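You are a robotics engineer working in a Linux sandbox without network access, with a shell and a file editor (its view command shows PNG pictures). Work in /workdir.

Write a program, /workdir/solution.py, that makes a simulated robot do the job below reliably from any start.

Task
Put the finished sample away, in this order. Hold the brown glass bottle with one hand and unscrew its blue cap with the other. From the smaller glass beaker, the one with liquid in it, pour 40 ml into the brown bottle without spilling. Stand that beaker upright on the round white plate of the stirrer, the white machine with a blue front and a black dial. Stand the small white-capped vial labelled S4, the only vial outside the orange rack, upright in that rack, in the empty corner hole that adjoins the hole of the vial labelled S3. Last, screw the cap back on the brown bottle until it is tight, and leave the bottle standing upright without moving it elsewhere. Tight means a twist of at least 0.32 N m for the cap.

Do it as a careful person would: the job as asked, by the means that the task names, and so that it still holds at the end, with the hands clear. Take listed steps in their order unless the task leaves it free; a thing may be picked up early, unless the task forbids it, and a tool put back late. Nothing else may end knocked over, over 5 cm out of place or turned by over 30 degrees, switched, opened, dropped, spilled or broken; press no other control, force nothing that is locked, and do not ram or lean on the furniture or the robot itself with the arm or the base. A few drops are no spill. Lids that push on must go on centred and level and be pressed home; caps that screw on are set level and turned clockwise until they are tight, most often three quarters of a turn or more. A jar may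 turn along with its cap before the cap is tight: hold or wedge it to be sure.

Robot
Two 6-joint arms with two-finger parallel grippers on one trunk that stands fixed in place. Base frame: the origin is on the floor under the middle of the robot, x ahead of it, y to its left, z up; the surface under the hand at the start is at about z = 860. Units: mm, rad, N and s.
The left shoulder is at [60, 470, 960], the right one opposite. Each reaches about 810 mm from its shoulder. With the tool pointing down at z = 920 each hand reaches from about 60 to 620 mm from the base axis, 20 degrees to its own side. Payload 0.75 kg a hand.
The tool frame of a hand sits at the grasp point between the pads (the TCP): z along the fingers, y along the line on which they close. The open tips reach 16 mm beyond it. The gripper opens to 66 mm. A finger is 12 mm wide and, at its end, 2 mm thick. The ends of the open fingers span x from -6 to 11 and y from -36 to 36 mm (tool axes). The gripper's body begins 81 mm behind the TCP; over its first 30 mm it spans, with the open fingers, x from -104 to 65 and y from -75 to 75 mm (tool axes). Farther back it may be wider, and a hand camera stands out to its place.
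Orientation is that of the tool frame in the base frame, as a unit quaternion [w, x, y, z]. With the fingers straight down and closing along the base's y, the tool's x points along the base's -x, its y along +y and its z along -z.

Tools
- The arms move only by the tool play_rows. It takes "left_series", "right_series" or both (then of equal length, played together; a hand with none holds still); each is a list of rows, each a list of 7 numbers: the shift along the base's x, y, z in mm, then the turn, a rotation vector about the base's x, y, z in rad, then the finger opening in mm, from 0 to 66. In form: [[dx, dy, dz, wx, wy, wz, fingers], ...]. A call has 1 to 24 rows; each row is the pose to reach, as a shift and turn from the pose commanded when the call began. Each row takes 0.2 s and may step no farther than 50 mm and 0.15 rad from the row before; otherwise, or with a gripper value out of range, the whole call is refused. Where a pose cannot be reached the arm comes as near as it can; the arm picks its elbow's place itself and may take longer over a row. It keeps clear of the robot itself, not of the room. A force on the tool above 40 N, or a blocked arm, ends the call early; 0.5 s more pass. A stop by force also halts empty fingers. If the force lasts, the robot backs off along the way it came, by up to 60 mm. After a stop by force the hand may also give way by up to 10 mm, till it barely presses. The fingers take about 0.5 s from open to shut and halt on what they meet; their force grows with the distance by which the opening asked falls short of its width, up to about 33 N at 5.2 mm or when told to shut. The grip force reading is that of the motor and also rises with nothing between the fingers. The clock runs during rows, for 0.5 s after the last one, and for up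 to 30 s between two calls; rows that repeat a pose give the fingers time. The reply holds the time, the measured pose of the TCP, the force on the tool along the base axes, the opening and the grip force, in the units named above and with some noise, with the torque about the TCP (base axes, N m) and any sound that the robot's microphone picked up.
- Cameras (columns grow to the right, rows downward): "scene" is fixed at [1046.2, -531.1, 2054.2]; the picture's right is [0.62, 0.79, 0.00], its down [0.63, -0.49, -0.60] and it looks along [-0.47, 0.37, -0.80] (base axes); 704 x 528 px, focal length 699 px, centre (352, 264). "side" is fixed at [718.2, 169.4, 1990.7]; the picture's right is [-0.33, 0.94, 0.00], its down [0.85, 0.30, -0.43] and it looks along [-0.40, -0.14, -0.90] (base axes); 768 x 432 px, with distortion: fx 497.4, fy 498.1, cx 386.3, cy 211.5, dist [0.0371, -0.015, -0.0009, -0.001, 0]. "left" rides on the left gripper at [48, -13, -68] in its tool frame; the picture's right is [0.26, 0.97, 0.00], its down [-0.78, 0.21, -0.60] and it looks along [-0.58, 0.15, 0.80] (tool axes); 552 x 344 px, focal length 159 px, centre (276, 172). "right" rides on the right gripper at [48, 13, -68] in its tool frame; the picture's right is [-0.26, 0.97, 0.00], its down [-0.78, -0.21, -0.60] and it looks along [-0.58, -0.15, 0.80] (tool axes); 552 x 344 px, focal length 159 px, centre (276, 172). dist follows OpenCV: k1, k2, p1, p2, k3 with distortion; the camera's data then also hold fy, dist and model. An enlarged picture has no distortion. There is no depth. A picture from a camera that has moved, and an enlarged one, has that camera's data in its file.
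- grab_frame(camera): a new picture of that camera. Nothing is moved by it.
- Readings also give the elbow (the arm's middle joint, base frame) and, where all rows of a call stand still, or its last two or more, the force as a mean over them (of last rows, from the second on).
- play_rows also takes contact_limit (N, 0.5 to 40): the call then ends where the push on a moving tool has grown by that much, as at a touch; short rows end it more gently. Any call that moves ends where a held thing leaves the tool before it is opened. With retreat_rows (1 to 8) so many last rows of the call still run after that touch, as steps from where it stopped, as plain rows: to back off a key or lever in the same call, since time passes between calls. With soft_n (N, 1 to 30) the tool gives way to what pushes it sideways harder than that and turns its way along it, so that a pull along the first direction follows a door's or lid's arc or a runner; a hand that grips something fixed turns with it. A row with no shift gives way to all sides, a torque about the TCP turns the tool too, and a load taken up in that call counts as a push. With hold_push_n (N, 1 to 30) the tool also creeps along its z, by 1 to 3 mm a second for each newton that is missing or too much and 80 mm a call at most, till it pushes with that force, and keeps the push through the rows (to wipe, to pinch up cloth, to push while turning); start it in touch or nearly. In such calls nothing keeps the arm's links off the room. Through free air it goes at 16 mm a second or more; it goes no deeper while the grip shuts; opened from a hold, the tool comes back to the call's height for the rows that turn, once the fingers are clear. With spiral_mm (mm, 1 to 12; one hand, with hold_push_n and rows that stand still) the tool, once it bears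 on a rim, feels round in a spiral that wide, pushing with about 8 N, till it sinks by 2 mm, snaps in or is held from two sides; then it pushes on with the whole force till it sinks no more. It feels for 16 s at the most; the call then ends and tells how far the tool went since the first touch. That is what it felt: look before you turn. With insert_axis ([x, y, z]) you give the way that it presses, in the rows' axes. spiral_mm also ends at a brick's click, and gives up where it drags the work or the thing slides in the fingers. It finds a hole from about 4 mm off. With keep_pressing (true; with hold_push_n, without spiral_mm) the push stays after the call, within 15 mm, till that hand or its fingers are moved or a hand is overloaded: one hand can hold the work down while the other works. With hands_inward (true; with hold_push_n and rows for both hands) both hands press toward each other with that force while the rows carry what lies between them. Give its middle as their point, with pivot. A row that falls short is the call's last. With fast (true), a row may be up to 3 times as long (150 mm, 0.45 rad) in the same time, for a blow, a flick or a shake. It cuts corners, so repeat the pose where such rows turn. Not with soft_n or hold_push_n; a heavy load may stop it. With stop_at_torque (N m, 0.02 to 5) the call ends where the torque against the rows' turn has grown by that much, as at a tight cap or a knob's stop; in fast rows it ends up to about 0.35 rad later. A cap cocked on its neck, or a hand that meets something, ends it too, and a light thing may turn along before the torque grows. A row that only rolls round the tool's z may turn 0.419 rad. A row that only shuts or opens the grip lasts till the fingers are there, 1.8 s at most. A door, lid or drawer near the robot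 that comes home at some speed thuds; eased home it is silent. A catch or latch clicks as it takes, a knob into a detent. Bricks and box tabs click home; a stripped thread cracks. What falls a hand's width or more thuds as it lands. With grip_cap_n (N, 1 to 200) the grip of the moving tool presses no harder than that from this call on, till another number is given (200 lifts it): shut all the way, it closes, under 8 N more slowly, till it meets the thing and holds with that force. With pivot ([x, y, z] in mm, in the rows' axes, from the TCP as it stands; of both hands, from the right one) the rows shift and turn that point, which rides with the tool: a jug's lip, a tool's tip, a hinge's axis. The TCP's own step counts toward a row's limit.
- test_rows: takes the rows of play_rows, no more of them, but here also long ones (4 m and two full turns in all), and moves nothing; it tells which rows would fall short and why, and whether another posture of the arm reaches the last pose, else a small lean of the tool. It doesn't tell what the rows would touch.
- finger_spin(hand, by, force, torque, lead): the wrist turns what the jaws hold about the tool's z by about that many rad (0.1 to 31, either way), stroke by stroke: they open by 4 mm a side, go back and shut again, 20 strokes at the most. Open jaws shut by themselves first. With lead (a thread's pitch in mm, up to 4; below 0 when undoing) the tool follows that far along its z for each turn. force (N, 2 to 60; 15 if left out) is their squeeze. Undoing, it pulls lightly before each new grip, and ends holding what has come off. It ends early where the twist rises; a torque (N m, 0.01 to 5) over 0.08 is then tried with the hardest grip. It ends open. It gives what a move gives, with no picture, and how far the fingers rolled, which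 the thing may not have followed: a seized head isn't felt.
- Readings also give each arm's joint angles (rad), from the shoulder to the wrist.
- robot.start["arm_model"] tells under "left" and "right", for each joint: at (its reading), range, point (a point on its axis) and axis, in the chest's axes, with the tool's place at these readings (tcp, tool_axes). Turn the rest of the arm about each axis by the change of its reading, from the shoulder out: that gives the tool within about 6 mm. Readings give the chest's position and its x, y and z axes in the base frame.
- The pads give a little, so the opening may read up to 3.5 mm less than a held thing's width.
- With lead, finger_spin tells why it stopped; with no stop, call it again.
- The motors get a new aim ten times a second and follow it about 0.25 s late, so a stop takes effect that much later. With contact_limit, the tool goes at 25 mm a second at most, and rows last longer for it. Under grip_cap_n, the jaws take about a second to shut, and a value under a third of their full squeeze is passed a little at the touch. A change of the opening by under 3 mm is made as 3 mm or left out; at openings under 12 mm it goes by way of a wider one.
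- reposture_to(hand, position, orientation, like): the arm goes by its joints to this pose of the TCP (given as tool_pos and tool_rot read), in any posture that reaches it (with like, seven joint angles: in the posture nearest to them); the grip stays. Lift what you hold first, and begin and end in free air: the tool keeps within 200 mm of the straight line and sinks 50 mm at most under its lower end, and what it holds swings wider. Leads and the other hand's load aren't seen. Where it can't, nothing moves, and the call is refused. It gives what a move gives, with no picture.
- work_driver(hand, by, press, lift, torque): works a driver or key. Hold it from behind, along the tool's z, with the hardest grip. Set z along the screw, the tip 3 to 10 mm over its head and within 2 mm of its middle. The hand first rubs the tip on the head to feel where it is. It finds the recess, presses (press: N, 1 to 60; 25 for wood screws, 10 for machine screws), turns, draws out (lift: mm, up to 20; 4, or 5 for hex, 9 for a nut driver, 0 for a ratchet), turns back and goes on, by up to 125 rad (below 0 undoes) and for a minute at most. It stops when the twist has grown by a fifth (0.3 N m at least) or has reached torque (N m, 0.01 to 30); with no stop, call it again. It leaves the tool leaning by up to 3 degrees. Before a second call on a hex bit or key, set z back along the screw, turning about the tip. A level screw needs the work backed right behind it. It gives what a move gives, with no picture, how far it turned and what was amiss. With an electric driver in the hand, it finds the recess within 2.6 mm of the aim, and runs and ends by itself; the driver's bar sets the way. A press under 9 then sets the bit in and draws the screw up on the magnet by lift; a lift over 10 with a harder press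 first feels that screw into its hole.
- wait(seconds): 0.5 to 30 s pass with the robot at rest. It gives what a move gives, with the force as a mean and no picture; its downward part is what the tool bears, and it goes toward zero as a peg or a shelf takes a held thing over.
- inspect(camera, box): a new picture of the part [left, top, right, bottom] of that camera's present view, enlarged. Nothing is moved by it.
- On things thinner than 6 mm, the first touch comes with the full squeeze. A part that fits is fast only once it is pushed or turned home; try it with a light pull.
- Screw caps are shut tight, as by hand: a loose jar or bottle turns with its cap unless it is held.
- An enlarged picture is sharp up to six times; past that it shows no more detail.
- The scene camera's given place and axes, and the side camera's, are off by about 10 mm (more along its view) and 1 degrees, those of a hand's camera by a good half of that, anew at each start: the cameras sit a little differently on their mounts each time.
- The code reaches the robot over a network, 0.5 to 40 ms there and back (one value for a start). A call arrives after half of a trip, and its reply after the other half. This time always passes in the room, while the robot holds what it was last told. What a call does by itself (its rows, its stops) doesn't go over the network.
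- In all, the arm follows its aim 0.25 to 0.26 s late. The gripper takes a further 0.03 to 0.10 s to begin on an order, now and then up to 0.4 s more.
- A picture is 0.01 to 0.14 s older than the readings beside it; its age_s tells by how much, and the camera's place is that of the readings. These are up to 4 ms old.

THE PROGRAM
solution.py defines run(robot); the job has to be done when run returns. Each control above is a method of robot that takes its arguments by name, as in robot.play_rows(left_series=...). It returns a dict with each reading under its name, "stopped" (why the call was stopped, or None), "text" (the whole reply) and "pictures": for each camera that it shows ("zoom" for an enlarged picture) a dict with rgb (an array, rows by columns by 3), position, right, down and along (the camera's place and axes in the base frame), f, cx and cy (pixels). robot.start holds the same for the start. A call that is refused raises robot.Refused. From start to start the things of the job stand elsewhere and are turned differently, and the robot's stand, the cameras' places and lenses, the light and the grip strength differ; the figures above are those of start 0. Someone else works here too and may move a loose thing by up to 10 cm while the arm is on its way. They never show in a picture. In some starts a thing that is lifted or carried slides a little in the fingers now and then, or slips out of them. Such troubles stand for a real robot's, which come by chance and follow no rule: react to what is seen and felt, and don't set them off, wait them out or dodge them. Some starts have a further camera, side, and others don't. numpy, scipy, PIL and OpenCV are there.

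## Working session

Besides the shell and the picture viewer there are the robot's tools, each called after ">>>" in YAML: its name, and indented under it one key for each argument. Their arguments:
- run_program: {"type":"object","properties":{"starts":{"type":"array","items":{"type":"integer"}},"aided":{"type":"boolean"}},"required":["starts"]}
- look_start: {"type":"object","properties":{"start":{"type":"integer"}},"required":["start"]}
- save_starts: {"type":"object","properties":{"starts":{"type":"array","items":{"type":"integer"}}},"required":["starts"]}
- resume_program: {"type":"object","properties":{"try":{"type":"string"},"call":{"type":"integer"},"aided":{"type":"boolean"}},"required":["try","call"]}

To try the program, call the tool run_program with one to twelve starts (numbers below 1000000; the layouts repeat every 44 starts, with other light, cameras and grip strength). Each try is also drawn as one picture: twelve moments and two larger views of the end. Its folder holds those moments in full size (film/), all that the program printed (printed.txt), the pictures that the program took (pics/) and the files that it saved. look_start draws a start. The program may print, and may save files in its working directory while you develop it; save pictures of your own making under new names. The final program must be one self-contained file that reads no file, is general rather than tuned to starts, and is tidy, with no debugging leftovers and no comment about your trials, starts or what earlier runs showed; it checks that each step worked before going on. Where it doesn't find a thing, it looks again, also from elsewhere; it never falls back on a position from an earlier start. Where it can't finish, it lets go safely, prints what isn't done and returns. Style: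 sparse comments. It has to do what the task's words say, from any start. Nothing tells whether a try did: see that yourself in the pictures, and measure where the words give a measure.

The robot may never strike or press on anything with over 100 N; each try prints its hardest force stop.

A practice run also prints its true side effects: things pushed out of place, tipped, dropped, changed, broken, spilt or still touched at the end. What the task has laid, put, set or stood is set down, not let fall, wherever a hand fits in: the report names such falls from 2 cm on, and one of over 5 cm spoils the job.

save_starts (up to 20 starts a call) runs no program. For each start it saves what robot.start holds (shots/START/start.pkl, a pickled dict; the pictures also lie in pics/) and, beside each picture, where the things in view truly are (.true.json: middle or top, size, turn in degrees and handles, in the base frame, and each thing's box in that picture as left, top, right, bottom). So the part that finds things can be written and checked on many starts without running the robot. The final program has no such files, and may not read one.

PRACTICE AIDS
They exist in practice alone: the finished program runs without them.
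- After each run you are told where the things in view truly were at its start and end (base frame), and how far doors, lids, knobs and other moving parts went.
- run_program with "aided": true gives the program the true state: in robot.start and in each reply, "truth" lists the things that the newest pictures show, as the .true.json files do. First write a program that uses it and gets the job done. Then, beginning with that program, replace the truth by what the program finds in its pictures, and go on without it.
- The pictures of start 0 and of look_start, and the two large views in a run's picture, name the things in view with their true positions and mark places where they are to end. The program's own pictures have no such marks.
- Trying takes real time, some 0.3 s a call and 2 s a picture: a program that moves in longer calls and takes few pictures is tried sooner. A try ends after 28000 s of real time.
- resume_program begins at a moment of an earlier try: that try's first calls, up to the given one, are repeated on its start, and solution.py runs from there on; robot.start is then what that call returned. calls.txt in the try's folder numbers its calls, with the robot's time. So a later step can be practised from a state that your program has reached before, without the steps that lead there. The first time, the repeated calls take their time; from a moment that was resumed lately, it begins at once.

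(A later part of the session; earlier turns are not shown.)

>>> run_program:
  starts: [300,301,302,303,304,305,306,307,308,309,310,311]

```text
start 300: the program ran to its end; ended at 883 s after 521 calls; force stops 0; side effects: none; picture: runs/062_start300/film.png
truly, at the start (base frame, mm): lab bottle middle [342.0, -143.0, 928.0], turned 50.0 degrees; small beaker middle [313.0, -294.0, 896.0], turned 21.0 degrees; stirrer plate top [650.0, -220.0, 930.0], turned -90.0 degrees; sample vial middle [350.0, 0.0, 888.0], turned -90.0 degrees; vial rack back third hole top [533.0, 34.0, 864.0], turned -87.0 degrees; cap middle [342.0, -143.0, 989.0], turned 50.0 degrees; fluorescence detector zero key middle [551.0, 541.0, 992.0], slid to -0.0 (shut 0.0, open 1.0); fluorescence detector ex key middle [550.0, 560.0, 999.0], slid to -0.0 (shut 0.0, open 1.0); fluorescence detector digit three key middle [550.0, 577.0, 999.0], slid to -0.0 (shut 0.0, open 1.0); fluorescence detector digit two key middle [549.0, 594.0, 999.0], slid to -0.0 (shut 0.0, open 1.0); fluorescence detector read key middle [551.0, 541.0, 961.0], slid to -0.0 (shut 0.0, open 1.0); fluorescence detector ok key middle [550.0, 569.0, 953.0], slid to -0.0 (shut 0.0, open 1.0); cell lid middle [644.0, 411.0, 1059.0], turned to -0.0 degrees (shut 0.0, open 120.0); medium beaker middle [485.0, -210.0, 907.0], turned -70.0 degrees; vial cap middle [350.0, 0.0, 914.0], turned -90.0 degrees; bottle cap middle [600.0, -95.0, 1023.0], turned -90.0 degrees
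truly, at the end (base frame, mm): lab bottle middle [338.0, -138.0, 928.0], turned 51.0 degrees; small beaker middle [650.0, -220.0, 966.0], turned 8.0 degrees; stirrer plate top [650.0, -220.0, 930.0], turned -90.0 degrees; sample vial middle [534.0, 32.0, 892.0], turned -75.0 degrees; vial rack back third hole top [533.0, 34.0, 864.0], turned -87.0 degrees; measuring cylinder middle [490.0, -540.0, 985.0], turned -90.0 degrees; fluorescence detector zero key middle [551.0, 541.0, 992.0], slid to -0.0 (shut 0.0, open 1.0); fluorescence detector ex key middle [550.0, 560.0, 999.0], slid to -0.0 (shut 0.0, open 1.0); fluorescence detector digit three key middle [550.0, 577.0, 999.0], slid to -0.0 (shut 0.0, open 1.0); fluorescence detector read key middle [551.0, 541.0, 961.0], slid to -0.0 (shut 0.0, open 1.0); fluorescence detector digit two key middle [549.0, 594.0, 999.0], slid to -0.0 (shut 0.0, open 1.0); sponge middle [475.0, -350.0, 873.0]; mixer cup middle [580.0, -430.0, 951.0], slid to -0.0 (shut 0.0, open 4.0); cap middle [338.0, -138.0, 989.0], turned 1.0 degrees; fluorescence detector ok key middle [550.0, 569.0, 953.0], slid to -0.0 (shut 0.0, open 1.0); cell lid middle [644.0, 411.0, 1059.0], turned to -0.0 degrees (shut 0.0, open 120.0)
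truly, parts that move: fluorescence detector zero key slides from 0 (shut) to 1 (open) mm: -0 at the start, -0 to -0 on the way, -0 at the end; fluorescence detector ex key slides from 0 (shut) to 1 (open) mm: -0 at the start, -0 to -0 on the way, -0 at the end; fluorescence detector digit three key slides from 0 (shut) to 1 (open) mm: -0 at the start, -0 to -0 on the way, -0 at the end; fluorescence detector digit two key slides from 0 (shut) to 1 (open) mm: -0 at the start, -0 to -0 on the way, -0 at the end; fluorescence detector read key slides from 0 (shut) to 1 (open) mm: -0 at the start, -0 to -0 on the way, -0 at the end; fluorescence detector ok key slides from 0 (shut) to 1 (open) mm: -0 at the start, -0 to -0 on the way, -0 at the end; cell lid turns from 0 (shut) to 120 (open) degrees: -0 at the start, -0 to -0 on the way, -0 at the end; mixer cup slides from 0 (shut) to 4 (open) mm: -0 at the start, -0 to -0 on the way, -0 at the end
Poured 39.8 ml.
Trouble in standing vial S4 in the rack: the bottle is no longer where it was.
All done.

start 301: the program ran to its end; ended at 794 s after 470 calls; force stops 0; side effects: none; picture: runs/062_start301/film.png
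truly, at the start (base frame, mm): lab bottle middle [348.0, -92.0, 928.0], turned 3.0 degrees; small beaker middle [436.0, -285.0, 896.0], turned 29.0 degrees; stirrer plate top [700.0, -220.0, 930.0], turned -90.0 degrees; sample vial middle [400.0, 0.0, 888.0], turned -90.0 degrees; vial rack back third hole top [583.0, 34.0, 864.0], turned -87.0 degrees; cap middle [348.0, -92.0, 989.0], turned 3.0 degrees; fluorescence detector zero key middle [601.0, 541.0, 992.0], slid to -0.0 (shut 0.0, open 1.0); fluorescence detector read key middle [601.0, 541.0, 961.0], slid to -0.0 (shut 0.0, open 1.0); fluorescence detector ok key middle [600.0, 569.0, 953.0], slid to -0.0 (shut 0.0, open 1.0); vial cap middle [400.0, 0.0, 914.0], turned -90.0 degrees; medium beaker middle [535.0, -210.0, 907.0], turned -70.0 degrees; cell lid middle [694.0, 411.0, 1059.0], turned to -0.0 degrees (shut 0.0, open 120.0); bottle cap middle [650.0, -95.0, 1023.0], turned -90.0 degrees; sponge middle [525.0, -350.0, 873.0]; glass syringe middle [537.0, 274.0, 865.0], turned 86.0 degrees; stirrer dial middle [586.0, -259.0, 894.0], turned to 0.0 degrees (shut 0.0, open 180.0)
truly, at the end (base frame, mm): lab bottle middle [347.0, -89.0, 928.0], turned 10.0 degrees; small beaker middle [700.0, -218.0, 966.0], turned 29.0 degrees; stirrer plate top [700.0, -220.0, 930.0], turned -90.0 degrees; sample vial middle [584.0, 32.0, 892.0], turned -77.0 degrees; vial rack back third hole top [583.0, 34.0, 864.0], turned -87.0 degrees; measuring cylinder middle [540.0, -540.0, 985.0], turned -90.0 degrees; fluorescence detector zero key middle [601.0, 541.0, 992.0], slid to -0.0 (shut 0.0, open 1.0); sponge middle [525.0, -350.0, 873.0]; fluorescence detector read key middle [601.0, 541.0, 961.0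], slid to -0.0 (shut 0.0, open 1.0); mixer cup middle [630.0, -430.0, 951.0], slid to -0.0 (shut 0.0, open 4.0); cap middle [347.0, -89.0, 989.0], turned -36.0 degrees; fluorescence detector ok key middle [600.0, 569.0, 953.0], slid to -0.0 (shut 0.0, open 1.0); cell lid middle [694.0, 411.0, 1059.0], turned to -0.0 degrees (shut 0.0, open 120.0); medium beaker middle [535.0, -210.0, 907.0], turned -70.0 degrees; glass syringe middle [537.0, 274.0, 865.0], turned 86.0 degrees; vortex mixer middle [630.0, -430.0, 899.0], turned -95.0 degrees
truly, parts that move: fluorescence detector zero key slides from 0 (shut) to 1 (open) mm: -0 at the start, -0 to -0 on the way, -0 at the end; fluorescence detector read key slides from 0 (shut) to 1 (open) mm: -0 at the start, -0 to -0 on the way, -0 at the end; fluorescence detector ok key slides from 0 (shut) to 1 (open) mm: -0 at the start, -0 to -0 on the way, -0 at the end; cell lid turns from 0 (shut) to 120 (open) degrees: -0 at the start, -0 to -0 on the way, -0 at the end; stirrer dial turns from 0 (shut) to 180 (open) degrees: 0 at the start, 0 to 0 on the way, 0 at the end; mixer cup slides from 0 (shut) to 4 (open) mm: -0 at the start, -0 to -0 on the way, -0 at the end; spare eject button slides from 0 (shut) to 2 (open) mm: -0 at the start, -0 to -0 on the way, -0 at the end; spare computer power button slides from 0 (shut) to 2 (open) mm: -0 at the start, -0 to -0 on the way, -0 at the end
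Poured 40.6 ml.
All done.

start 302: the program ran to its end; ended at 712 s after 414 calls; force stops 0; side effects: none; picture: runs/062_start302/film.png
truly, at the start (base frame, mm): lab bottle middle [388.0, -103.0, 928.0], turned 50.0 degrees; small beaker middle [435.0, -264.0, 896.0], turned 106.0 degrees; stirrer plate top [700.0, -170.0, 930.0], turned -90.0 degrees; sample vial middle [400.0, 50.0, 888.0], turned -90.0 degrees; vial rack back third hole top [583.0, 84.0, 864.0], turned -87.0 degrees; cap middle [388.0, -103.0, 989.0], turned 50.0 degrees; fluorescence detector zero key middle [601.0, 591.0, 992.0], slid to -0.0 (shut 0.0, open 1.0); fluorescence detector read key middle [601.0, 591.0, 961.0], slid to -0.0 (shut 0.0, open 1.0); fluorescence detector ok key middle [600.0, 619.0, 953.0], slid to -0.0 (shut 0.0, open 1.0); medium beaker middle [535.0, -160.0, 907.0], turned -70.0 degrees; cell lid middle [694.0, 461.0, 1059.0], turned to -0.0 degrees (shut 0.0, open 120.0); glass syringe middle [537.0, 324.0, 865.0], turned 86.0 degrees; vial cap middle [400.0, 50.0, 914.0], turned -90.0 degrees; sponge middle [525.0, -300.0, 873.0]; sealed reference cell middle [608.0, 339.0, 891.0], turned -94.0 degrees; sealed reference cell middle [606.0, 313.0, 891.0], turned -94.0 degrees
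truly, at the end (base frame, mm): lab bottle middle [385.0, -102.0, 928.0], turned 48.0 degrees; small beaker middle [699.0, -170.0, 966.0], turned 102.0 degrees; stirrer plate top [700.0, -170.0, 930.0], turned -90.0 degrees; sample vial middle [583.0, 84.0, 892.0], turned -75.0 degrees; vial rack back third hole top [583.0, 84.0, 864.0], turned -87.0 degrees; measuring cylinder middle [540.0, -490.0, 985.0], turned -90.0 degrees; fluorescence detector zero key middle [601.0, 591.0, 992.0], slid to -0.0 (shut 0.0, open 1.0); cap middle [385.0, -102.0, 989.0], turned 1.0 degrees; sponge middle [525.0, -300.0, 873.0]; mixer cup middle [630.0, -380.0, 951.0], slid to -0.0 (shut 0.0, open 4.0); fluorescence detector read key middle [601.0, 591.0, 961.0], slid to -0.0 (shut 0.0, open 1.0); glass syringe middle [537.0, 324.0, 865.0], turned 86.0 degrees; jar lid middle [535.0, -670.0, 929.0], turned -100.0 degrees; weighing dish middle [538.0, -585.0, 871.0], turned -90.0 degrees; fluorescence detector ok key middle [600.0, 619.0, 953.0], slid to -0.0 (shut 0.0, open 1.0); cell lid middle [694.0, 461.0, 1059.0], turned to -0.0 degrees (shut 0.0, open 120.0)
truly, parts that move: fluorescence detector zero key slides from 0 (shut) to 1 (open) mm: -0 at the start, -0 to -0 on the way, -0 at the end; fluorescence detector read key slides from 0 (shut) to 1 (open) mm: -0 at the start, -0 to -0 on the way, -0 at the end; fluorescence detector ok key slides from 0 (shut) to 1 (open) mm: -0 at the start, -0 to -0 on the way, -0 at the end; cell lid turns from 0 (shut) to 120 (open) degrees: -0 at the start, -0 to -0 on the way, -0 at the end; stirrer dial turns from 0 (shut) to 180 (open) degrees: 0 at the start, 0 to 0 on the way, 0 at the end; mixer cup slides from 0 (shut) to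 4 (open) mm: -0 at the start, -0 to -0 on the way, -0 at the end; syringe plunger slides from 0 (shut) to 60 (open) mm: -0 at the start, -0 to -0 on the way, -0 at the end; spare eject button slides from 0 (shut) to 2 (open) mm: -0 at the start, -0 to -0 on the way, -0 at the end
Poured 40.6 ml.
All done.

start 303: the program ran to its end; ended at 882 s after 495 calls; force stops 0; side effects: none; picture: runs/062_start303/film.png
truly, at the start (base frame, mm): lab bottle middle [394.0, -67.0, 928.0], turned -160.0 degrees; small beaker middle [380.0, -207.0, 896.0], turned -38.0 degrees; stirrer plate top [700.0, -120.0, 930.0], turned -90.0 degrees; sample vial middle [400.0, 100.0, 888.0], turned -90.0 degrees; vial rack back third hole top [583.0, 134.0, 864.0], turned -87.0 degrees; measuring cylinder middle [540.0, -440.0, 985.0], turned -90.0 degrees; jar lid middle [535.0, -620.0, 929.0], turned -100.0 degrees; weighing dish middle [538.0, -535.0, 871.0], turned -90.0 degrees; fluorescence detector zero key middle [601.0, 641.0, 992.0], slid to -0.0 (shut 0.0, open 1.0); salt jar middle [535.0, -620.0, 896.0], turned -100.0 degrees; glass syringe middle [537.0, 374.0, 865.0], turned 86.0 degrees; fluorescence detector read key middle [601.0, 641.0, 961.0], slid to -0.0 (shut 0.0, open 1.0); bottle cap middle [560.0, -735.0, 983.0], turned -80.0 degrees; cell lid middle [694.0, 511.0, 1059.0], turned to -0.0 degrees (shut 0.0, open 120.0); syringe plunger middle [531.0, 296.0, 865.0], slid to -0.0 (shut 0.0, open 60.0); mixer cup middle [630.0, -330.0, 951.0], slid to -0.0 (shut 0.0, open 4.0)
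truly, at the end (base frame, mm): lab bottle middle [393.0, -65.0, 928.0], turned -162.0 degrees; small beaker middle [694.0, -121.0, 966.0], turned -41.0 degrees; stirrer plate top [700.0, -120.0, 930.0], turned -90.0 degrees; sample vial middle [583.0, 134.0, 892.0], turned -76.0 degrees; vial rack back third hole top [582.0, 134.0, 864.0], turned -87.0 degrees; measuring cylinder middle [540.0, -440.0, 985.0], turned -90.0 degrees; jar lid middle [535.0, -620.0, 929.0], turned -100.0 degrees; weighing dish middle [538.0, -535.0, 871.0], turned -90.0 degrees; glass syringe middle [537.0, 374.0, 865.0], turned 86.0 degrees; mixer cup middle [630.0, -330.0, 951.0], slid to -0.0 (shut 0.0, open 4.0); syringe plunger middle [531.0, 296.0, 865.0], slid to -0.0 (shut 0.0, open 60.0); vial cap middle [536.0, 216.0, 918.0], turned -100.0 degrees; salt jar middle [535.0, -620.0, 896.0], turned -100.0 degrees; sponge middle [525.0, -250.0, 873.0]; fluorescence detector zero key middle [601.0, 641.0, 992.0], slid to -0.0 (shut 0.0, open 1.0); sealed reference cell middle [608.0, 389.0, 891.0], turned -94.0 degrees
truly, parts that move: fluorescence detector zero key slides from 0 (shut) to 1 (open) mm: -0 at the start, -0 to -0 on the way, -0 at the end; fluorescence detector read key slides from 0 (shut) to 1 (open) mm: -0 at the start, -0 to -0 on the way, -0 at the end; cell lid turns from 0 (shut) to 120 (open) degrees: -0 at the start, -0 to -0 on the way, -0 at the end; syringe plunger slides from 0 (shut) to 60 (open) mm: -0 at the start, -0 to -0 on the way, -0 at the end; mixer cup slides from 0 (shut) to 4 (open) mm: -0 at the start, -0 to -0 on the way, -0 at the end; fluorescence detector ok key slides from 0 (shut) to 1 (open) mm: -0 at the start, -0 to -0 on the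 way, -0 at the end; stirrer dial turns from 0 (shut) to 180 (open) degrees: 0 at the start, 0 to 0 on the way, 0 at the end; spare eject button slides from 0 (shut) to 2 (open) mm: -0 at the start, -0 to -0 on the way, -0 at the end
Poured 46.1 ml.
All done.

start 304: the program ran to its end; ended at 920 s after 524 calls; force stops 0; side effects: none; picture: runs/062_start304/film.png
truly, at the start (base frame, mm): lab bottle middle [393.0, -50.0, 928.0], turned 99.0 degrees; small beaker middle [373.0, -190.0, 896.0], turned -172.0 degrees; stirrer plate top [700.0, -120.0, 930.0], turned -90.0 degrees; sample vial middle [400.0, 100.0, 888.0], turned -90.0 degrees; vial rack back third hole top [583.0, 134.0, 864.0], turned -87.0 degrees; cap middle [393.0, -50.0, 989.0], turned 99.0 degrees; fluorescence detector zero key middle [601.0, 640.0, 992.0], slid to -0.0 (shut 0.0, open 1.0); glass syringe middle [537.0, 374.0, 865.0], turned 86.0 degrees; fluorescence detector read key middle [601.0, 640.0, 961.0], slid to -0.0 (shut 0.0, open 1.0); vial cap middle [400.0, 100.0, 914.0], turned -90.0 degrees; cell lid middle [694.0, 511.0, 1059.0], turned to -0.0 degrees (shut 0.0, open 120.0); syringe plunger middle [531.0, 296.0, 865.0], slid to -0.0 (shut 0.0, open 60.0); sealed reference cell middle [608.0, 389.0, 891.0], turned -94.0 degrees; medium beaker middle [535.0, -110.0, 907.0], turned -70.0 degrees; fluorescence detector ok key middle [600.0, 668.0, 953.0], slid to -0.0 (shut 0.0, open 1.0); sealed reference cell middle [606.0, 363.0, 891.0], turned -94.0 degrees
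truly, at the end (base frame, mm): lab bottle middle [390.0, -47.0, 928.0], turned 100.0 degrees; small beaker middle [700.0, -120.0, 966.0], turned 174.0 degrees; stirrer plate top [700.0, -120.0, 930.0], turned -90.0 degrees; sample vial middle [584.0, 132.0, 892.0], turned -74.0 degrees; vial rack back third hole top [583.0, 134.0, 864.0], turned -87.0 degrees; measuring cylinder middle [540.0, -440.0, 985.0], turned -90.0 degrees; jar lid middle [535.0, -620.0, 929.0], turned -100.0 degrees; weighing dish middle [538.0, -535.0, 871.0], turned -90.0 degrees; glass syringe middle [537.0, 374.0, 865.0], turned 86.0 degrees; mixer cup middle [630.0, -330.0, 951.0], slid to -0.0 (shut 0.0, open 4.0); sponge middle [525.0, -250.0, 873.0]; fluorescence detector zero key middle [601.0, 640.0, 992.0], slid to -0.0 (shut 0.0, open 1.0); salt jar middle [535.0, -620.0, 896.0], turned -100.0 degrees; syringe plunger middle [531.0, 296.0, 865.0], slid to -0.0 (shut 0.0, open 60.0); vial cap middle [537.0, 216.0, 918.0], turned -100.0 degrees; sealed reference cell middle [608.0, 389.0, 891.0], turned -94.0 degrees
truly, parts that move: fluorescence detector zero key slides from 0 (shut) to 1 (open) mm: -0 at the start, -0 to -0 on the way, -0 at the end; fluorescence detector read key slides from 0 (shut) to 1 (open) mm: -0 at the start, -0 to -0 on the way, -0 at the end; cell lid turns from 0 (shut) to 120 (open) degrees: -0 at the start, -0 to -0 on the way, -0 at the end; syringe plunger slides from 0 (shut) to 60 (open) mm: -0 at the start, -0 to -0 on the way, -0 at the end; fluorescence detector ok key slides from 0 (shut) to 1 (open) mm: -0 at the start, -0 to -0 on the way, -0 at the end; mixer cup slides from 0 (shut) to 4 (open) mm: -0 at the start, -0 to -0 on the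 way, -0 at the end; stirrer dial turns from 0 (shut) to 180 (open) degrees: 0 at the start, 0 to 0 on the way, 0 at the end; spare eject button slides from 0 (shut) to 2 (open) mm: -0 at the start, -0 to -0 on the way, -0 at the end
Poured 39.0 ml.
All done.

start 305: the program ran to its end; ended at 796 s after 476 calls; force stops 0; side effects: none; picture: runs/062_start305/film.png
truly, at the start (base frame, mm): lab bottle middle [372.0, -98.0, 928.0], turned -25.0 degrees; small beaker middle [406.0, -291.0, 896.0], turned 21.0 degrees; stirrer plate top [700.0, -220.0, 930.0], turned -90.0 degrees; sample vial middle [400.0, 0.0, 888.0], turned -90.0 degrees; vial rack back third hole top [583.0, 34.0, 864.0], turned -87.0 degrees; cap middle [372.0, -98.0, 989.0], turned -25.0 degrees; fluorescence detector zero key middle [601.0, 541.0, 992.0], slid to -0.0 (shut 0.0, open 1.0); fluorescence detector digit three key middle [600.0, 577.0, 999.0], slid to -0.0 (shut 0.0, open 1.0); fluorescence detector digit one key middle [598.0, 611.0, 999.0], slid to -0.0 (shut 0.0, open 1.0); fluorescence detector read key middle [601.0, 541.0, 961.0], slid to -0.0 (shut 0.0, open 1.0); fluorescence detector ok key middle [600.0, 569.0, 953.0], slid to -0.0 (shut 0.0, open 1.0); vial cap middle [400.0, 0.0, 914.0], turned -90.0 degrees; medium beaker middle [535.0, -210.0, 907.0], turned -70.0 degrees; cell lid middle [694.0, 411.0, 1059.0], turned to -0.0 degrees (shut 0.0, open 120.0); bottle cap middle [650.0, -95.0, 1023.0], turned -90.0 degrees; sponge middle [525.0, -350.0, 873.0]
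truly, at the end (base frame, mm): lab bottle middle [369.0, -96.0, 928.0], turned -27.0 degrees; small beaker middle [696.0, -221.0, 966.0], turned 11.0 degrees; stirrer plate top [700.0, -220.0, 930.0], turned -90.0 degrees; sample vial middle [584.0, 33.0, 892.0], turned -76.0 degrees; vial rack back third hole top [583.0, 34.0, 864.0], turned -87.0 degrees; measuring cylinder middle [540.0, -540.0, 985.0], turned -90.0 degrees; fluorescence detector zero key middle [601.0, 541.0, 992.0], slid to -0.0 (shut 0.0, open 1.0); fluorescence detector digit three key middle [600.0, 577.0, 999.0], slid to -0.0 (shut 0.0, open 1.0); sponge middle [525.0, -350.0, 873.0]; fluorescence detector read key middle [601.0, 541.0, 961.0], slid to -0.0 (shut 0.0, open 1.0); fluorescence detector digit one key middle [598.0, 611.0, 999.0], slid to -0.0 (shut 0.0, open 1.0); cap middle [369.0, -96.0, 989.0], turned 137.0 degrees; mixer cup middle [630.0, -430.0, 951.0], slid to -0.0 (shut 0.0, open 4.0); fluorescence detector ok key middle [600.0, 569.0, 953.0], slid to -0.0 (shut 0.0, open 1.0); cell lid middle [694.0, 411.0, 1059.0], turned to -0.0 degrees (shut 0.0, open 120.0); medium beaker middle [535.0, -210.0, 907.0], turned -70.0 degrees
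truly, parts that move: fluorescence detector zero key slides from 0 (shut) to 1 (open) mm: -0 at the start, -0 to -0 on the way, -0 at the end; fluorescence detector digit three key slides from 0 (shut) to 1 (open) mm: -0 at the start, -0 to -0 on the way, -0 at the end; fluorescence detector digit one key slides from 0 (shut) to 1 (open) mm: -0 at the start, -0 to -0 on the way, -0 at the end; fluorescence detector read key slides from 0 (shut) to 1 (open) mm: -0 at the start, -0 to -0 on the way, -0 at the end; fluorescence detector ok key slides from 0 (shut) to 1 (open) mm: -0 at the start, -0 to -0 on the way, -0 at the end; cell lid turns from 0 (shut) to 120 (open) degrees: -0 at the start, -0 to -0 on the way, -0 at the end; mixer cup slides from 0 (shut) to 4 (open) mm: -0 at the start, -0 to -0 on the way, -0 at the end; stirrer dial turns from 0 (shut) to 180 (open) degrees: 0 at the start, 0 to 0 on the way, 0 at the end
Poured 40.3 ml.
All done.

start 306: the program ran to its end; ended at 859 s after 481 calls; force stops 0; side effects: none; picture: runs/062_start306/film.png
truly, at the start (base frame, mm): lab bottle middle [352.0, -61.0, 928.0], turned 25.0 degrees; small beaker middle [422.0, -186.0, 896.0], turned 66.0 degrees; stirrer plate top [700.0, -120.0, 930.0], turned -90.0 degrees; sample vial middle [400.0, 100.0, 888.0], turned -90.0 degrees; vial rack back third hole top [583.0, 134.0, 864.0], turned -87.0 degrees; measuring cylinder middle [540.0, -440.0, 985.0], turned -90.0 degrees; jar lid middle [535.0, -620.0, 929.0], turned -100.0 degrees; weighing dish middle [538.0, -535.0, 871.0], turned -90.0 degrees; fluorescence detector zero key middle [601.0, 641.0, 992.0], slid to -0.0 (shut 0.0, open 1.0); salt jar middle [535.0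, -620.0, 896.0], turned -100.0 degrees; glass syringe middle [537.0, 374.0, 865.0], turned 86.0 degrees; fluorescence detector read key middle [601.0, 641.0, 961.0], slid to -0.0 (shut 0.0, open 1.0); bottle cap middle [560.0, -735.0, 983.0], turned -80.0 degrees; cell lid middle [694.0, 511.0, 1059.0], turned to -0.0 degrees (shut 0.0, open 120.0); syringe plunger middle [531.0, 296.0, 865.0], slid to -0.0 (shut 0.0, open 60.0); mixer cup middle [630.0, -330.0, 951.0], slid to -0.0 (shut 0.0, open 4.0)
truly, at the end (base frame, mm): lab bottle middle [349.0, -58.0, 928.0], turned 21.0 degrees; small beaker middle [698.0, -121.0, 966.0], turned 58.0 degrees; stirrer plate top [700.0, -120.0, 930.0], turned -90.0 degrees; sample vial middle [585.0, 133.0, 892.0], turned -76.0 degrees; vial rack back third hole top [583.0, 134.0, 864.0], turned -87.0 degrees; measuring cylinder middle [540.0, -440.0, 985.0], turned -90.0 degrees; jar lid middle [535.0, -620.0, 929.0], turned -100.0 degrees; glass syringe middle [537.0, 374.0, 865.0], turned 86.0 degrees; weighing dish middle [538.0, -535.0, 871.0], turned -90.0 degrees; syringe plunger middle [531.0, 296.0, 865.0], slid to -0.0 (shut 0.0, open 60.0); vial cap middle [537.0, 216.0, 918.0], turned -100.0 degrees; fluorescence detector zero key middle [601.0, 641.0, 992.0], slid to -0.0 (shut 0.0, open 1.0); sealed reference cell middle [608.0, 389.0, 891.0], turned -94.0 degrees; salt jar middle [535.0, -620.0, 896.0], turned -100.0 degrees; mixer cup middle [630.0, -330.0, 951.0], slid to -0.0 (shut 0.0, open 4.0); sealed reference cell middle [606.0, 363.0, 891.0], turned -94.0 degrees
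truly, parts that move: fluorescence detector zero key slides from 0 (shut) to 1 (open) mm: -0 at the start, -0 to -0 on the way, -0 at the end; fluorescence detector read key slides from 0 (shut) to 1 (open) mm: -0 at the start, -0 to -0 on the way, -0 at the end; cell lid turns from 0 (shut) to 120 (open) degrees: -0 at the start, -0 to -0 on the way, -0 at the end; syringe plunger slides from 0 (shut) to 60 (open) mm: -0 at the start, -0 to -0 on the way, -0 at the end; mixer cup slides from 0 (shut) to 4 (open) mm: -0 at the start, -0 to -0 on the way, -0 at the end; fluorescence detector ok key slides from 0 (shut) to 1 (open) mm: -0 at the start, -0 to -0 on the way, -0 at the end; stirrer dial turns from 0 (shut) to 180 (open) degrees: 0 at the start, 0 to 0 on the way, 0 at the end; spare eject button slides from 0 (shut) to 2 (open) mm: -0 at the start, -0 to -0 on the way, -0 at the end
Trouble in pouring 40 ml: the bottle is no longer where it was.
Poured 42.2 ml.
All done.

start 307: the program ran to its end; ended at 1026 s after 567 calls; force stops 0; side effects: none; picture: runs/062_start307/film.png
truly, at the start (base frame, mm): lab bottle middle [413.0, -87.0, 928.0], turned 138.0 degrees; small beaker middle [429.0, -295.0, 896.0], turned -170.0 degrees; stirrer plate top [750.0, -220.0, 930.0], turned -90.0 degrees; sample vial middle [450.0, 0.0, 888.0], turned -90.0 degrees; vial rack back third hole top [633.0, 34.0, 864.0], turned -87.0 degrees; cap middle [413.0, -87.0, 989.0], turned 138.0 degrees; vial cap middle [450.0, 0.0, 914.0], turned -90.0 degrees; fluorescence detector zero key middle [651.0, 540.0, 992.0], slid to -0.0 (shut 0.0, open 1.0); fluorescence detector read key middle [651.0, 540.0, 961.0], slid to -0.0 (shut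 0.0, open 1.0); fluorescence detector ok key middle [650.0, 568.0, 953.0], slid to -0.0 (shut 0.0, open 1.0)
truly, at the end (base frame, mm): lab bottle middle [410.0, -87.0, 928.0], turned 137.0 degrees; small beaker middle [747.0, -221.0, 966.0], turned 174.0 degrees; stirrer plate top [750.0, -220.0, 930.0], turned -90.0 degrees; sample vial middle [632.0, 32.0, 892.0], turned -77.0 degrees; vial rack back third hole top [633.0, 34.0, 864.0], turned -87.0 degrees; measuring cylinder middle [590.0, -540.0, 985.0], turned -90.0 degrees; fluorescence detector zero key middle [651.0, 540.0, 992.0], slid to -0.0 (shut 0.0, open 1.0); sponge middle [575.0, -350.0, 873.0]; cap middle [410.0, -87.0, 989.0], turned 157.0 degrees; fluorescence detector read key middle [651.0, 540.0, 961.0], slid to -0.0 (shut 0.0, open 1.0); fluorescence detector ok key middle [650.0, 568.0, 953.0], slid to -0.0 (shut 0.0, open 1.0); mixer cup middle [680.0, -430.0, 951.0], slid to -0.0 (shut 0.0, open 4.0); medium beaker middle [585.0, -210.0, 907.0], turned -70.0 degrees; glass syringe middle [587.0, 274.0, 865.0], turned 86.0 degrees; cell lid middle [744.0, 411.0, 1059.0], turned to -0.0 degrees (shut 0.0, open 120.0); weighing dish middle [588.0, -635.0, 871.0], turned -90.0 degrees
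truly, parts that move: fluorescence detector zero key slides from 0 (shut) to 1 (open) mm: -0 at the start, -0 to -0 on the way, -0 at the end; fluorescence detector read key slides from 0 (shut) to 1 (open) mm: -0 at the start, -0 to -0 on the way, -0 at the end; fluorescence detector ok key slides from 0 (shut) to 1 (open) mm: -0 at the start, -0 to -0 on the way, -0 at the end; mixer cup slides from 0 (shut) to 4 (open) mm: -0 at the start, -0 to -0 on the way, -0 at the end; stirrer dial turns from 0 (shut) to 180 (open) degrees: 0 at the start, 0 to 0 on the way, 0 at the end; syringe plunger slides from 0 (shut) to 60 (open) mm: -0 at the start, -0 to -0 on the way, -0 at the end; cell lid turns from 0 (shut) to 120 (open) degrees: -0 at the start, -0 to -0 on the way, -0 at the end; spare eject button slides from 0 (shut) to 2 (open) mm: -0 at the start, -0 to -0 on the way, -0 at the end
Trouble in pouring 40 ml: the small beaker has slid in the fingers.
Poured 40.7 ml.
All done.

start 308: the program ran to its end; ended at 765 s after 474 calls; force stops 0; side effects: beaker tipped; spilled 28 ml or g; spilled 6 ml, which were soaked up; beaker was dropped, not set down; something was spilt; picture: runs/062_start308/film.png
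truly, at the start (base frame, mm): lab bottle middle [338.0, -192.0, 928.0], turned -178.0 degrees; small beaker middle [437.0, -277.0, 896.0], turned 143.0 degrees; stirrer plate top [700.0, -220.0, 930.0], turned -90.0 degrees; sample vial middle [400.0, 0.0, 888.0], turned -90.0 degrees; vial rack back third hole top [583.0, 34.0, 864.0], turned -87.0 degrees; cap middle [338.0, -192.0, 989.0], turned -178.0 degrees; fluorescence detector zero key middle [601.0, 541.0, 992.0], slid to -0.0 (shut 0.0, open 1.0); fluorescence detector read key middle [601.0, 541.0, 961.0], slid to -0.0 (shut 0.0, open 1.0); fluorescence detector ok key middle [600.0, 569.0, 953.0], slid to -0.0 (shut 0.0, open 1.0); vial cap middle [400.0, 0.0, 914.0], turned -90.0 degrees; medium beaker middle [535.0, -210.0, 907.0], turned -70.0 degrees; cell lid middle [694.0, 411.0, 1059.0], turned to -0.0 degrees (shut 0.0, open 120.0); glass syringe middle [537.0, 274.0, 865.0], turned 86.0 degrees; sponge middle [525.0, -350.0, 873.0]; bottle cap middle [650.0, -95.0, 1023.0], turned -90.0 degrees; stirrer dial middle [586.0, -259.0, 894.0], turned to 0.0 degrees (shut 0.0, open 180.0)
truly, at the end (base frame, mm): lab bottle middle [337.0, -192.0, 928.0], turned -174.0 degrees; small beaker middle [512.0, -279.0, 895.0], turned 44.0 degrees; stirrer plate top [700.0, -220.0, 930.0], turned -90.0 degrees; sample vial middle [400.0, 0.0, 888.0], turned -90.0 degrees; vial rack back third hole top [583.0, 34.0, 864.0], turned -87.0 degrees; cap middle [332.0, -461.0, 873.0], turned 167.0 degrees; measuring cylinder middle [540.0, -540.0, 985.0], turned -90.0 degrees; fluorescence detector zero key middle [601.0, 541.0, 992.0], slid to -0.0 (shut 0.0, open 1.0); fluorescence detector read key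 middle [601.0, 541.0, 961.0], slid to -0.0 (shut 0.0, open 1.0); sponge middle [526.0, -353.0, 873.0]; fluorescence detector ok key middle [600.0, 569.0, 953.0], slid to -0.0 (shut 0.0, open 1.0); mixer cup middle [630.0, -430.0, 951.0], slid to -0.0 (shut 0.0, open 4.0); cell lid middle [694.0, 411.0, 1059.0], turned to -0.0 degrees (shut 0.0, open 120.0); glass syringe middle [537.0, 274.0, 865.0], turned 86.0 degrees; vortex mixer middle [630.0, -430.0, 899.0], turned -95.0 degrees; medium beaker middle [542.0, -205.0, 907.0], turned -73.0 degrees
truly, parts that move: fluorescence detector zero key slides from 0 (shut) to 1 (open) mm: -0 at the start, -0 to -0 on the way, -0 at the end; fluorescence detector read key slides from 0 (shut) to 1 (open) mm: -0 at the start, -0 to -0 on the way, -0 at the end; fluorescence detector ok key slides from 0 (shut) to 1 (open) mm: -0 at the start, -0 to -0 on the way, -0 at the end; cell lid turns from 0 (shut) to 120 (open) degrees: -0 at the start, -0 to -0 on the way, -0 at the end; stirrer dial turns from 0 (shut) to 180 (open) degrees: 0 at the start, 0 to 0 on the way, 0 at the end; mixer cup slides from 0 (shut) to 4 (open) mm: -0 at the start, -0 to -0 on the way, -0 at the end; spare eject button slides from 0 (shut) to 2 (open) mm: -0 at the start, -0 to -0 on the way, -0 at the end; syringe plunger slides from 0 (shut) to 60 (open) mm: -0 at the start, -0 to -0 on the way, -0 at the end
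Trouble in pouring 40 ml: the small beaker slipped from the right hand.
Trouble in pouring 40 ml: the small beaker is not to be found.
Trouble in pouring 40 ml: the small beaker is not to be found.
Trouble in pouring 40 ml: the small beaker is not to be found.
Trouble in pouring 40 ml: the small beaker is not to be found.
Trouble in pouring 40 ml: the small beaker is not to be found.
Trouble in pouring 40 ml: the small beaker is not to be found.
Not done: pouring 40 ml, standing the beaker on the stirrer, standing vial S4 in the rack, closing the bottle.

start 309: the program ran to its end; ended at 913 s after 517 calls; force stops 0; side effects: none; picture: runs/062_start309/film.png
truly, at the start (base frame, mm): lab bottle middle [392.0, -81.0, 928.0], turned 175.0 degrees; small beaker middle [436.0, -212.0, 896.0], turned -4.0 degrees; stirrer plate top [700.0, -120.0, 930.0], turned -90.0 degrees; sample vial middle [400.0, 100.0, 888.0], turned -90.0 degrees; vial rack back third hole top [583.0, 134.0, 864.0], turned -87.0 degrees; cap middle [392.0, -81.0, 989.0], turned 175.0 degrees; fluorescence detector zero key middle [601.0, 640.0, 992.0], slid to -0.0 (shut 0.0, open 1.0); glass syringe middle [537.0, 374.0, 865.0], turned 86.0 degrees; medium beaker middle [535.0, -110.0, 907.0], turned -70.0 degrees; fluorescence detector read key middle [601.0, 640.0, 961.0], slid to -0.0 (shut 0.0, open 1.0); sponge middle [525.0, -250.0, 873.0]; cell lid middle [694.0, 511.0, 1059.0], turned to -0.0 degrees (shut 0.0, open 120.0); fluorescence detector ok key middle [600.0, 668.0, 953.0], slid to -0.0 (shut 0.0, open 1.0); syringe plunger middle [531.0, 296.0, 865.0], slid to -0.0 (shut 0.0, open 60.0); sealed reference cell middle [608.0, 389.0, 891.0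], turned -94.0 degrees; sealed reference cell middle [606.0, 363.0, 891.0], turned -94.0 degrees
truly, at the end (base frame, mm): lab bottle middle [388.0, -75.0, 928.0], turned 171.0 degrees; small beaker middle [698.0, -120.0, 966.0], turned -11.0 degrees; stirrer plate top [700.0, -120.0, 930.0], turned -90.0 degrees; sample vial middle [586.0, 132.0, 892.0], turned -76.0 degrees; vial rack back third hole top [583.0, 134.0, 864.0], turned -87.0 degrees; measuring cylinder middle [540.0, -440.0, 985.0], turned -90.0 degrees; jar lid middle [535.0, -620.0, 929.0], turned -100.0 degrees; glass syringe middle [537.0, 374.0, 865.0], turned 86.0 degrees; weighing dish middle [538.0, -535.0, 871.0], turned -90.0 degrees; syringe plunger middle [531.0, 296.0, 865.0], slid to -0.0 (shut 0.0, open 60.0); mixer cup middle [630.0, -330.0, 951.0], slid to -0.0 (shut 0.0, open 4.0); vial cap middle [537.0, 216.0, 918.0], turned -100.0 degrees; fluorescence detector zero key middle [601.0, 640.0, 992.0], slid to -0.0 (shut 0.0, open 1.0); sponge middle [525.0, -250.0, 873.0]; salt jar middle [535.0, -620.0, 896.0], turned -100.0 degrees; cap middle [388.0, -75.0, 989.0], turned 136.0 degrees
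truly, parts that move: fluorescence detector zero key slides from 0 (shut) to 1 (open) mm: -0 at the start, -0 to -0 on the way, -0 at the end; fluorescence detector read key slides from 0 (shut) to 1 (open) mm: -0 at the start, -0 to -0 on the way, -0 at the end; cell lid turns from 0 (shut) to 120 (open) degrees: -0 at the start, -0 to -0 on the way, -0 at the end; fluorescence detector ok key slides from 0 (shut) to 1 (open) mm: -0 at the start, -0 to -0 on the way, -0 at the end; syringe plunger slides from 0 (shut) to 60 (open) mm: -0 at the start, -0 to -0 on the way, -0 at the end; stirrer dial turns from 0 (shut) to 180 (open) degrees: 0 at the start, 0 to 0 on the way, 0 at the end; mixer cup slides from 0 (shut) to 4 (open) mm: -0 at the start, -0 to -0 on the way, -0 at the end; spare eject button slides from 0 (shut) to 2 (open) mm: -0 at the start, -0 to -0 on the way, -0 at the end
Poured 40.4 ml.
Trouble in closing the bottle: the right hand is held up.
All done.

start 310: the program ran to its end; ended at 832 s after 474 calls; force stops 0; side effects: none; picture: runs/062_start310/film.png
truly, at the start (base frame, mm): lab bottle middle [403.0, -85.0, 928.0], turned -23.0 degrees; small beaker middle [438.0, -301.0, 896.0], turned 95.0 degrees; stirrer plate top [700.0, -220.0, 930.0], turned -90.0 degrees; sample vial middle [400.0, 0.0, 888.0], turned -90.0 degrees; vial rack back third hole top [583.0, 34.0, 864.0], turned -87.0 degrees; cap middle [403.0, -85.0, 989.0], turned -23.0 degrees; fluorescence detector zero key middle [601.0, 540.0, 992.0], slid to -0.0 (shut 0.0, open 1.0); fluorescence detector ex key middle [600.0, 560.0, 999.0], slid to -0.0 (shut 0.0, open 1.0); vial cap middle [400.0, 0.0, 914.0], turned -90.0 degrees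; fluorescence detector read key middle [601.0, 540.0, 961.0], slid to -0.0 (shut 0.0, open 1.0); fluorescence detector ok key middle [600.0, 568.0, 953.0], slid to -0.0 (shut 0.0, open 1.0); medium beaker middle [535.0, -210.0, 907.0], turned -70.0 degrees; bottle cap middle [650.0, -95.0, 1023.0], turned -90.0 degrees; cell lid middle [694.0, 411.0, 1059.0], turned to -0.0 degrees (shut 0.0, open 120.0); spare eject button middle [686.0, -20.0, 1216.0], slid to -0.0 (shut 0.0, open 2.0); stir bar middle [538.0, -111.0, 864.0], turned -70.0 degrees
truly, at the end (base frame, mm): lab bottle middle [402.0, -84.0, 928.0], turned -23.0 degrees; small beaker middle [699.0, -221.0, 966.0], turned 88.0 degrees; stirrer plate top [700.0, -220.0, 930.0], turned -90.0 degrees; sample vial middle [584.0, 35.0, 892.0], turned -75.0 degrees; vial rack back third hole top [583.0, 34.0, 864.0], turned -87.0 degrees; measuring cylinder middle [540.0, -540.0, 985.0], turned -90.0 degrees; fluorescence detector zero key middle [601.0, 540.0, 992.0], slid to -0.0 (shut 0.0, open 1.0); fluorescence detector ex key middle [600.0, 560.0, 999.0], slid to -0.0 (shut 0.0, open 1.0); sponge middle [525.0, -350.0, 873.0]; fluorescence detector read key middle [601.0, 540.0, 961.0], slid to -0.0 (shut 0.0, open 1.0); mixer cup middle [630.0, -430.0, 951.0], slid to -0.0 (shut 0.0, open 4.0); fluorescence detector ok key middle [600.0, 568.0, 953.0], slid to -0.0 (shut 0.0, open 1.0); cap middle [402.0, -84.0, 989.0], turned -67.0 degrees; cell lid middle [694.0, 411.0, 1059.0], turned to -0.0 degrees (shut 0.0, open 120.0); medium beaker middle [535.0, -210.0, 907.0], turned -70.0 degrees; vortex mixer middle [630.0, -430.0, 899.0], turned -95.0 degrees
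truly, parts that move: fluorescence detector zero key slides from 0 (shut) to 1 (open) mm: -0 at the start, -0 to -0 on the way, -0 at the end; fluorescence detector ex key slides from 0 (shut) to 1 (open) mm: -0 at the start, -0 to -0 on the way, -0 at the end; fluorescence detector read key slides from 0 (shut) to 1 (open) mm: -0 at the start, -0 to -0 on the way, -0 at the end; fluorescence detector ok key slides from 0 (shut) to 1 (open) mm: -0 at the start, -0 to -0 on the way, -0 at the end; cell lid turns from 0 (shut) to 120 (open) degrees: -0 at the start, -0 to -0 on the way, -0 at the end; spare eject button slides from 0 (shut) to 2 (open) mm: -0 at the start, -0 to -0 on the way, -0 at the end; mixer cup slides from 0 (shut) to 4 (open) mm: -0 at the start, -0 to -0 on the way, -0 at the end; stirrer dial turns from 0 (shut) to 180 (open) degrees: 0 at the start, 0 to 0 on the way, 0 at the end
Poured 39.8 ml.
All done.

start 311: the program ran to its end; ended at 807 s after 475 calls; force stops 0; side effects: none; picture: runs/062_start311/film.png
truly, at the start (base frame, mm): lab bottle middle [377.0, -133.0, 928.0], turned -67.0 degrees; small beaker middle [330.0, -295.0, 896.0], turned 145.0 degrees; stirrer plate top [650.0, -220.0, 930.0], turned -90.0 degrees; sample vial middle [350.0, 0.0, 888.0], turned -90.0 degrees; vial rack back third hole top [533.0, 34.0, 864.0], turned -87.0 degrees; cap middle [377.0, -133.0, 989.0], turned -67.0 degrees; fluorescence detector zero key middle [551.0, 540.0, 992.0], slid to -0.0 (shut 0.0, open 1.0); fluorescence detector digit three key middle [550.0, 577.0, 999.0], slid to -0.0 (shut 0.0, open 1.0); fluorescence detector read key middle [551.0, 540.0, 961.0], slid to -0.0 (shut 0.0, open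 1.0); fluorescence detector ok key middle [550.0, 568.0, 953.0], slid to -0.0 (shut 0.0, open 1.0); medium beaker middle [485.0, -210.0, 907.0], turned -70.0 degrees; cell lid middle [644.0, 411.0, 1059.0], turned to -0.0 degrees (shut 0.0, open 120.0); sponge middle [475.0, -350.0, 873.0]; stirrer dial middle [536.0, -259.0, 894.0], turned to 0.0 degrees (shut 0.0, open 180.0); bottle cap middle [600.0, -95.0, 1023.0], turned -90.0 degrees; mixer cup middle [580.0, -430.0, 951.0], slid to -0.0 (shut 0.0, open 4.0)
truly, at the end (base frame, mm): lab bottle middle [372.0, -130.0, 928.0], turned -70.0 degrees; small beaker middle [649.0, -219.0, 966.0], turned 133.0 degrees; stirrer plate top [650.0, -220.0, 930.0], turned -90.0 degrees; sample vial middle [535.0, 33.0, 892.0], turned -75.0 degrees; vial rack back third hole top [533.0, 34.0, 864.0], turned -87.0 degrees; measuring cylinder middle [490.0, -540.0, 985.0], turned -90.0 degrees; fluorescence detector zero key middle [551.0, 540.0, 992.0], slid to -0.0 (shut 0.0, open 1.0); fluorescence detector digit three key middle [550.0, 577.0, 999.0], slid to -0.0 (shut 0.0, open 1.0); fluorescence detector read key middle [551.0, 540.0, 961.0], slid to -0.0 (shut 0.0, open 1.0); sponge middle [475.0, -350.0, 873.0]; mixer cup middle [580.0, -430.0, 951.0], slid to -0.0 (shut 0.0, open 4.0); fluorescence detector ok key middle [550.0, 568.0, 953.0], slid to -0.0 (shut 0.0, open 1.0); cap middle [372.0, -130.0, 989.0], turned -129.0 degrees; cell lid middle [644.0, 411.0, 1059.0], turned to -0.0 degrees (shut 0.0, open 120.0); vortex mixer middle [580.0, -430.0, 899.0], turned -95.0 degrees; medium beaker middle [485.0, -210.0, 907.0], turned -70.0 degrees
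truly, parts that move: fluorescence detector zero key slides from 0 (shut) to 1 (open) mm: -0 at the start, -0 to -0 on the way, -0 at the end; fluorescence detector digit three key slides from 0 (shut) to 1 (open) mm: -0 at the start, -0 to -0 on the way, -0 at the end; fluorescence detector read key slides from 0 (shut) to 1 (open) mm: -0 at the start, -0 to -0 on the way, -0 at the end; fluorescence detector ok key slides from 0 (shut) to 1 (open) mm: -0 at the start, -0 to -0 on the way, -0 at the end; cell lid turns from 0 (shut) to 120 (open) degrees: -0 at the start, -0 to -0 on the way, -0 at the end; stirrer dial turns from 0 (shut) to 180 (open) degrees: 0 at the start, 0 to 0 on the way, 0 at the end; mixer cup slides from 0 (shut) to 4 (open) mm: -0 at the start, -0 to -0 on the way, -0 at the end; spare eject button slides from 0 (shut) to 2 (open) mm: -0 at the start, -0 to -0 on the way, -0 at the end
Poured 39.3 ml.
All done.
```

```bash
cd /workdir; ls runs/062_start303 runs/062_start303/pics | head -150 | tr '\n' ' '; echo; sed -n 150,300p runs/062_start303/calls.txt | cut -c1-150
```

```text
runs/062_start303: calls.txt film film.png pics printed.txt solution.py  runs/062_start303/pics: 000_left.json 000_left.png 000_right.json 000_right.png 000_scene.json 000_scene.png 000_side.json 000_side.png 003_zoom.json 003_zoom.png 004_zoom.json 004_zoom.png 005_zoom.json 005_zoom.png 006_zoom.json 006_zoom.png 007_zoom.json 007_zoom.png 008_zoom.json 008_zoom.png 011_zoom.json 011_zoom.png 013_zoom.json 013_zoom.png 016_zoom.json 016_zoom.png 018_zoom.json 018_zoom.png 021_zoom.json 021_zoom.png 023_zoom.json 023_zoom.png 026_zoom.json 026_zoom.png 028_zoom.json 028_zoom.png 031_zoom.json 031_zoom.png 033_zoom.json 033_zoom.png 035_zoom.json 035_zoom.png 040_zoom.json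 040_zoom.png 042_zoom.json 042_zoom.png 045_zoom.json 045_zoom.png 047_zoom.json 047_zoom.png 050_zoom.json 050_zoom.png 052_zoom.json 052_zoom.png 055_zoom.json 055_zoom.png 057_zoom.json 057_zoom.png 060_zoom.json 060_zoom.png 062_zoom.json 062_zoom.png 064_zoom.json 064_zoom.png 073_zoom.json 073_zoom.png 076_zoom.json 076_zoom.png 078_zoom.json 078_zoom.png 080_zoom.json 080_zoom.png 081_zoom.json 081_zoom.png 092_zoom.json 092_zoom.png 140_zoom.json 140_zoom.png 142_zoom.json 142_zoom.png 143_zoom.json 143_zoom.png 170_zoom.json 170_zoom.png 172_zoom.json 172_zoom.png 175_zoom.json 175_zoom.png 177_zoom.json 177_zoom.png 178_zoom.json 178_zoom.png 180_zoom.json 180_zoom.png 181_zoom.json 181_zoom.png 182_zoom.json 182_zoom.png 184_zoom.json 184_zoom.png 187_zoom.json 187_zoom.png 189_zoom.json 189_zoom.png 195_zoom.json 195_zoom.png 200_zoom.json 200_zoom.png 201_zoom.json 201_zoom.png 203_zoom.json 203_zoom.png 205_zoom.json 205_zoom.png 213_zoom.json 213_zoom.png 215_zoom.json 215_zoom.png 217_zoom.json 217_zoom.png 235_zoom.json 235_zoom.png 237_zoom.json 237_zoom.png 238_zoom.json 238_zoom.png 240_zoom.json 240_zoom.png 241_zoom.json 241_zoom.png 242_zoom.json 242_zoom.png 244_zoom.json 244_zoom.png 246_zoom.json 246_zoom.png 248_zoom.json 248_zoom.png 255_zoom.json 255_zoom.png 259_zoom.json 
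150 315.7 s inspect
151 315.8 s inspect
152 318.0 s play_rows
153 318.1 s inspect
154 318.1 s inspect
155 318.2 s inspect
156 321.6 s play_rows
157 321.6 s inspect
158 323.6 s play_rows
159 323.6 s inspect
160 326.2 s wait
161 326.2 s inspect
162 328.0 s play_rows
163 330.3 s play_rows
164 332.3 s play_rows
165 333.6 s play_rows
166 335.5 s play_rows
167 335.6 s inspect
168 338.0 s play_rows
169 339.9 s play_rows
170 344.9 s play_rows
171 344.9 s inspect
172 345.6 s inspect
173 348.6 s play_rows
174 348.6 s inspect
175 350.3 s play_rows
176 350.3 s inspect
177 356.2 s play_rows
178 357.5 s play_rows
179 363.1 s wait
180 366.2 s play_rows
181 367.9 s play_rows
182 372.9 s play_rows
183 372.9 s inspect
184 375.3 s play_rows
185 375.4 s inspect
186 377.9 s wait
187 377.9 s inspect
188 380.3 s play_rows
189 382.2 s play_rows
190 384.1 s play_rows
191 386.1 s play_rows
192 388.2 s play_rows
193 390.1 s play_rows
194 391.1 s play_rows
195 391.8 s play_rows
196 393.1 s play_rows
197 395.3 s play_rows
198 397.0 s play_rows
199 397.8 s play_rows
200 399.5 s play_rows
201 401.0 s play_rows
202 403.6 s play_rows
203 403.6 s inspect
204 405.4 s play_rows
205 405.5 s inspect
206 405.5 s inspect
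207 407.7 s play_rows
208 407.8 s inspect
209 407.8 s inspect
210 407.9 s inspect
211 411.3 s play_rows
212 411.3 s inspect
213 413.3 s play_rows
214 413.3 s inspect
215 415.9 s wait
216 415.9 s inspect
217 417.8 s play_rows
218 420.1 s play_rows
219 422.1 s play_rows
220 423.4 s play_rows
221 425.4 s play_rows
222 425.4 s inspect
223 427.7 s play_rows
224 429.6 s play_rows
225 434.6 s play_rows
226 434.6 s inspect
227 435.3 s inspect
228 438.3 s play_rows
229 438.3 s inspect
230 440.0 s play_rows
231 440.0 s inspect
232 444.8 s play_rows
233 450.4 s wait
234 453.5 s play_rows
235 455.2 s play_rows
236 459.8 s play_rows
237 459.8 s inspect
238 462.2 s play_rows
239 462.2 s inspect
240 464.8 s wait
241 464.8 s inspect
242 467.3 s play_rows
243 469.2 s play_rows
244 471.1 s play_rows
245 473.1 s play_rows
246 475.0 s play_rows
247 476.9 s play_rows
248 478.9 s play_rows
249 479.8 s play_rows
250 480.6 s play_rows
251 481.9 s play_rows
252 484.0 s play_rows
253 485.8 s play_rows
254 486.5 s play_rows
255 489.1 s play_rows
256 490.8 s play_rows
257 493.4 s play_rows
258 493.4 s inspect
259 495.1 s play_rows
260 495.2 s inspect
261 495.2 s inspect
262 497.4 s play_rows
263 497.4 s inspect
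264 497.5 s inspect
265 497.6 s inspect
266 499.5 s play_rows
267 501.1 s play_rows
268 504.2 s play_rows
269 504.2 s inspect
270 506.8 s play_rows
271 506.8 s inspect
272 508.6 s play_rows
273 508.6 s inspect
274 508.7 s inspect
275 510.9 s play_rows
276 510.9 s inspect
277 511.0 s inspect
278 513.4 s play_rows
279 513.4 s inspect
280 515.4 s play_rows
281 515.4 s inspect
282 518.0 s wait
283 518.0 s inspect
284 519.8 s play_rows
285 522.1 s play_rows
286 524.1 s play_rows
287 525.4 s play_rows
288 527.3 s play_rows
289 527.4 s inspect
290 530.0 s play_rows
291 532.1 s play_rows
292 534.6 s play_rows
293 534.7 s inspect
294 535.8 s play_rows
295 535.8 s inspect
296 538.4 s wait
297 538.4 s inspect
298 541.8 s play_rows
299 541.8 s inspect
300 544.4 s play_rows
```

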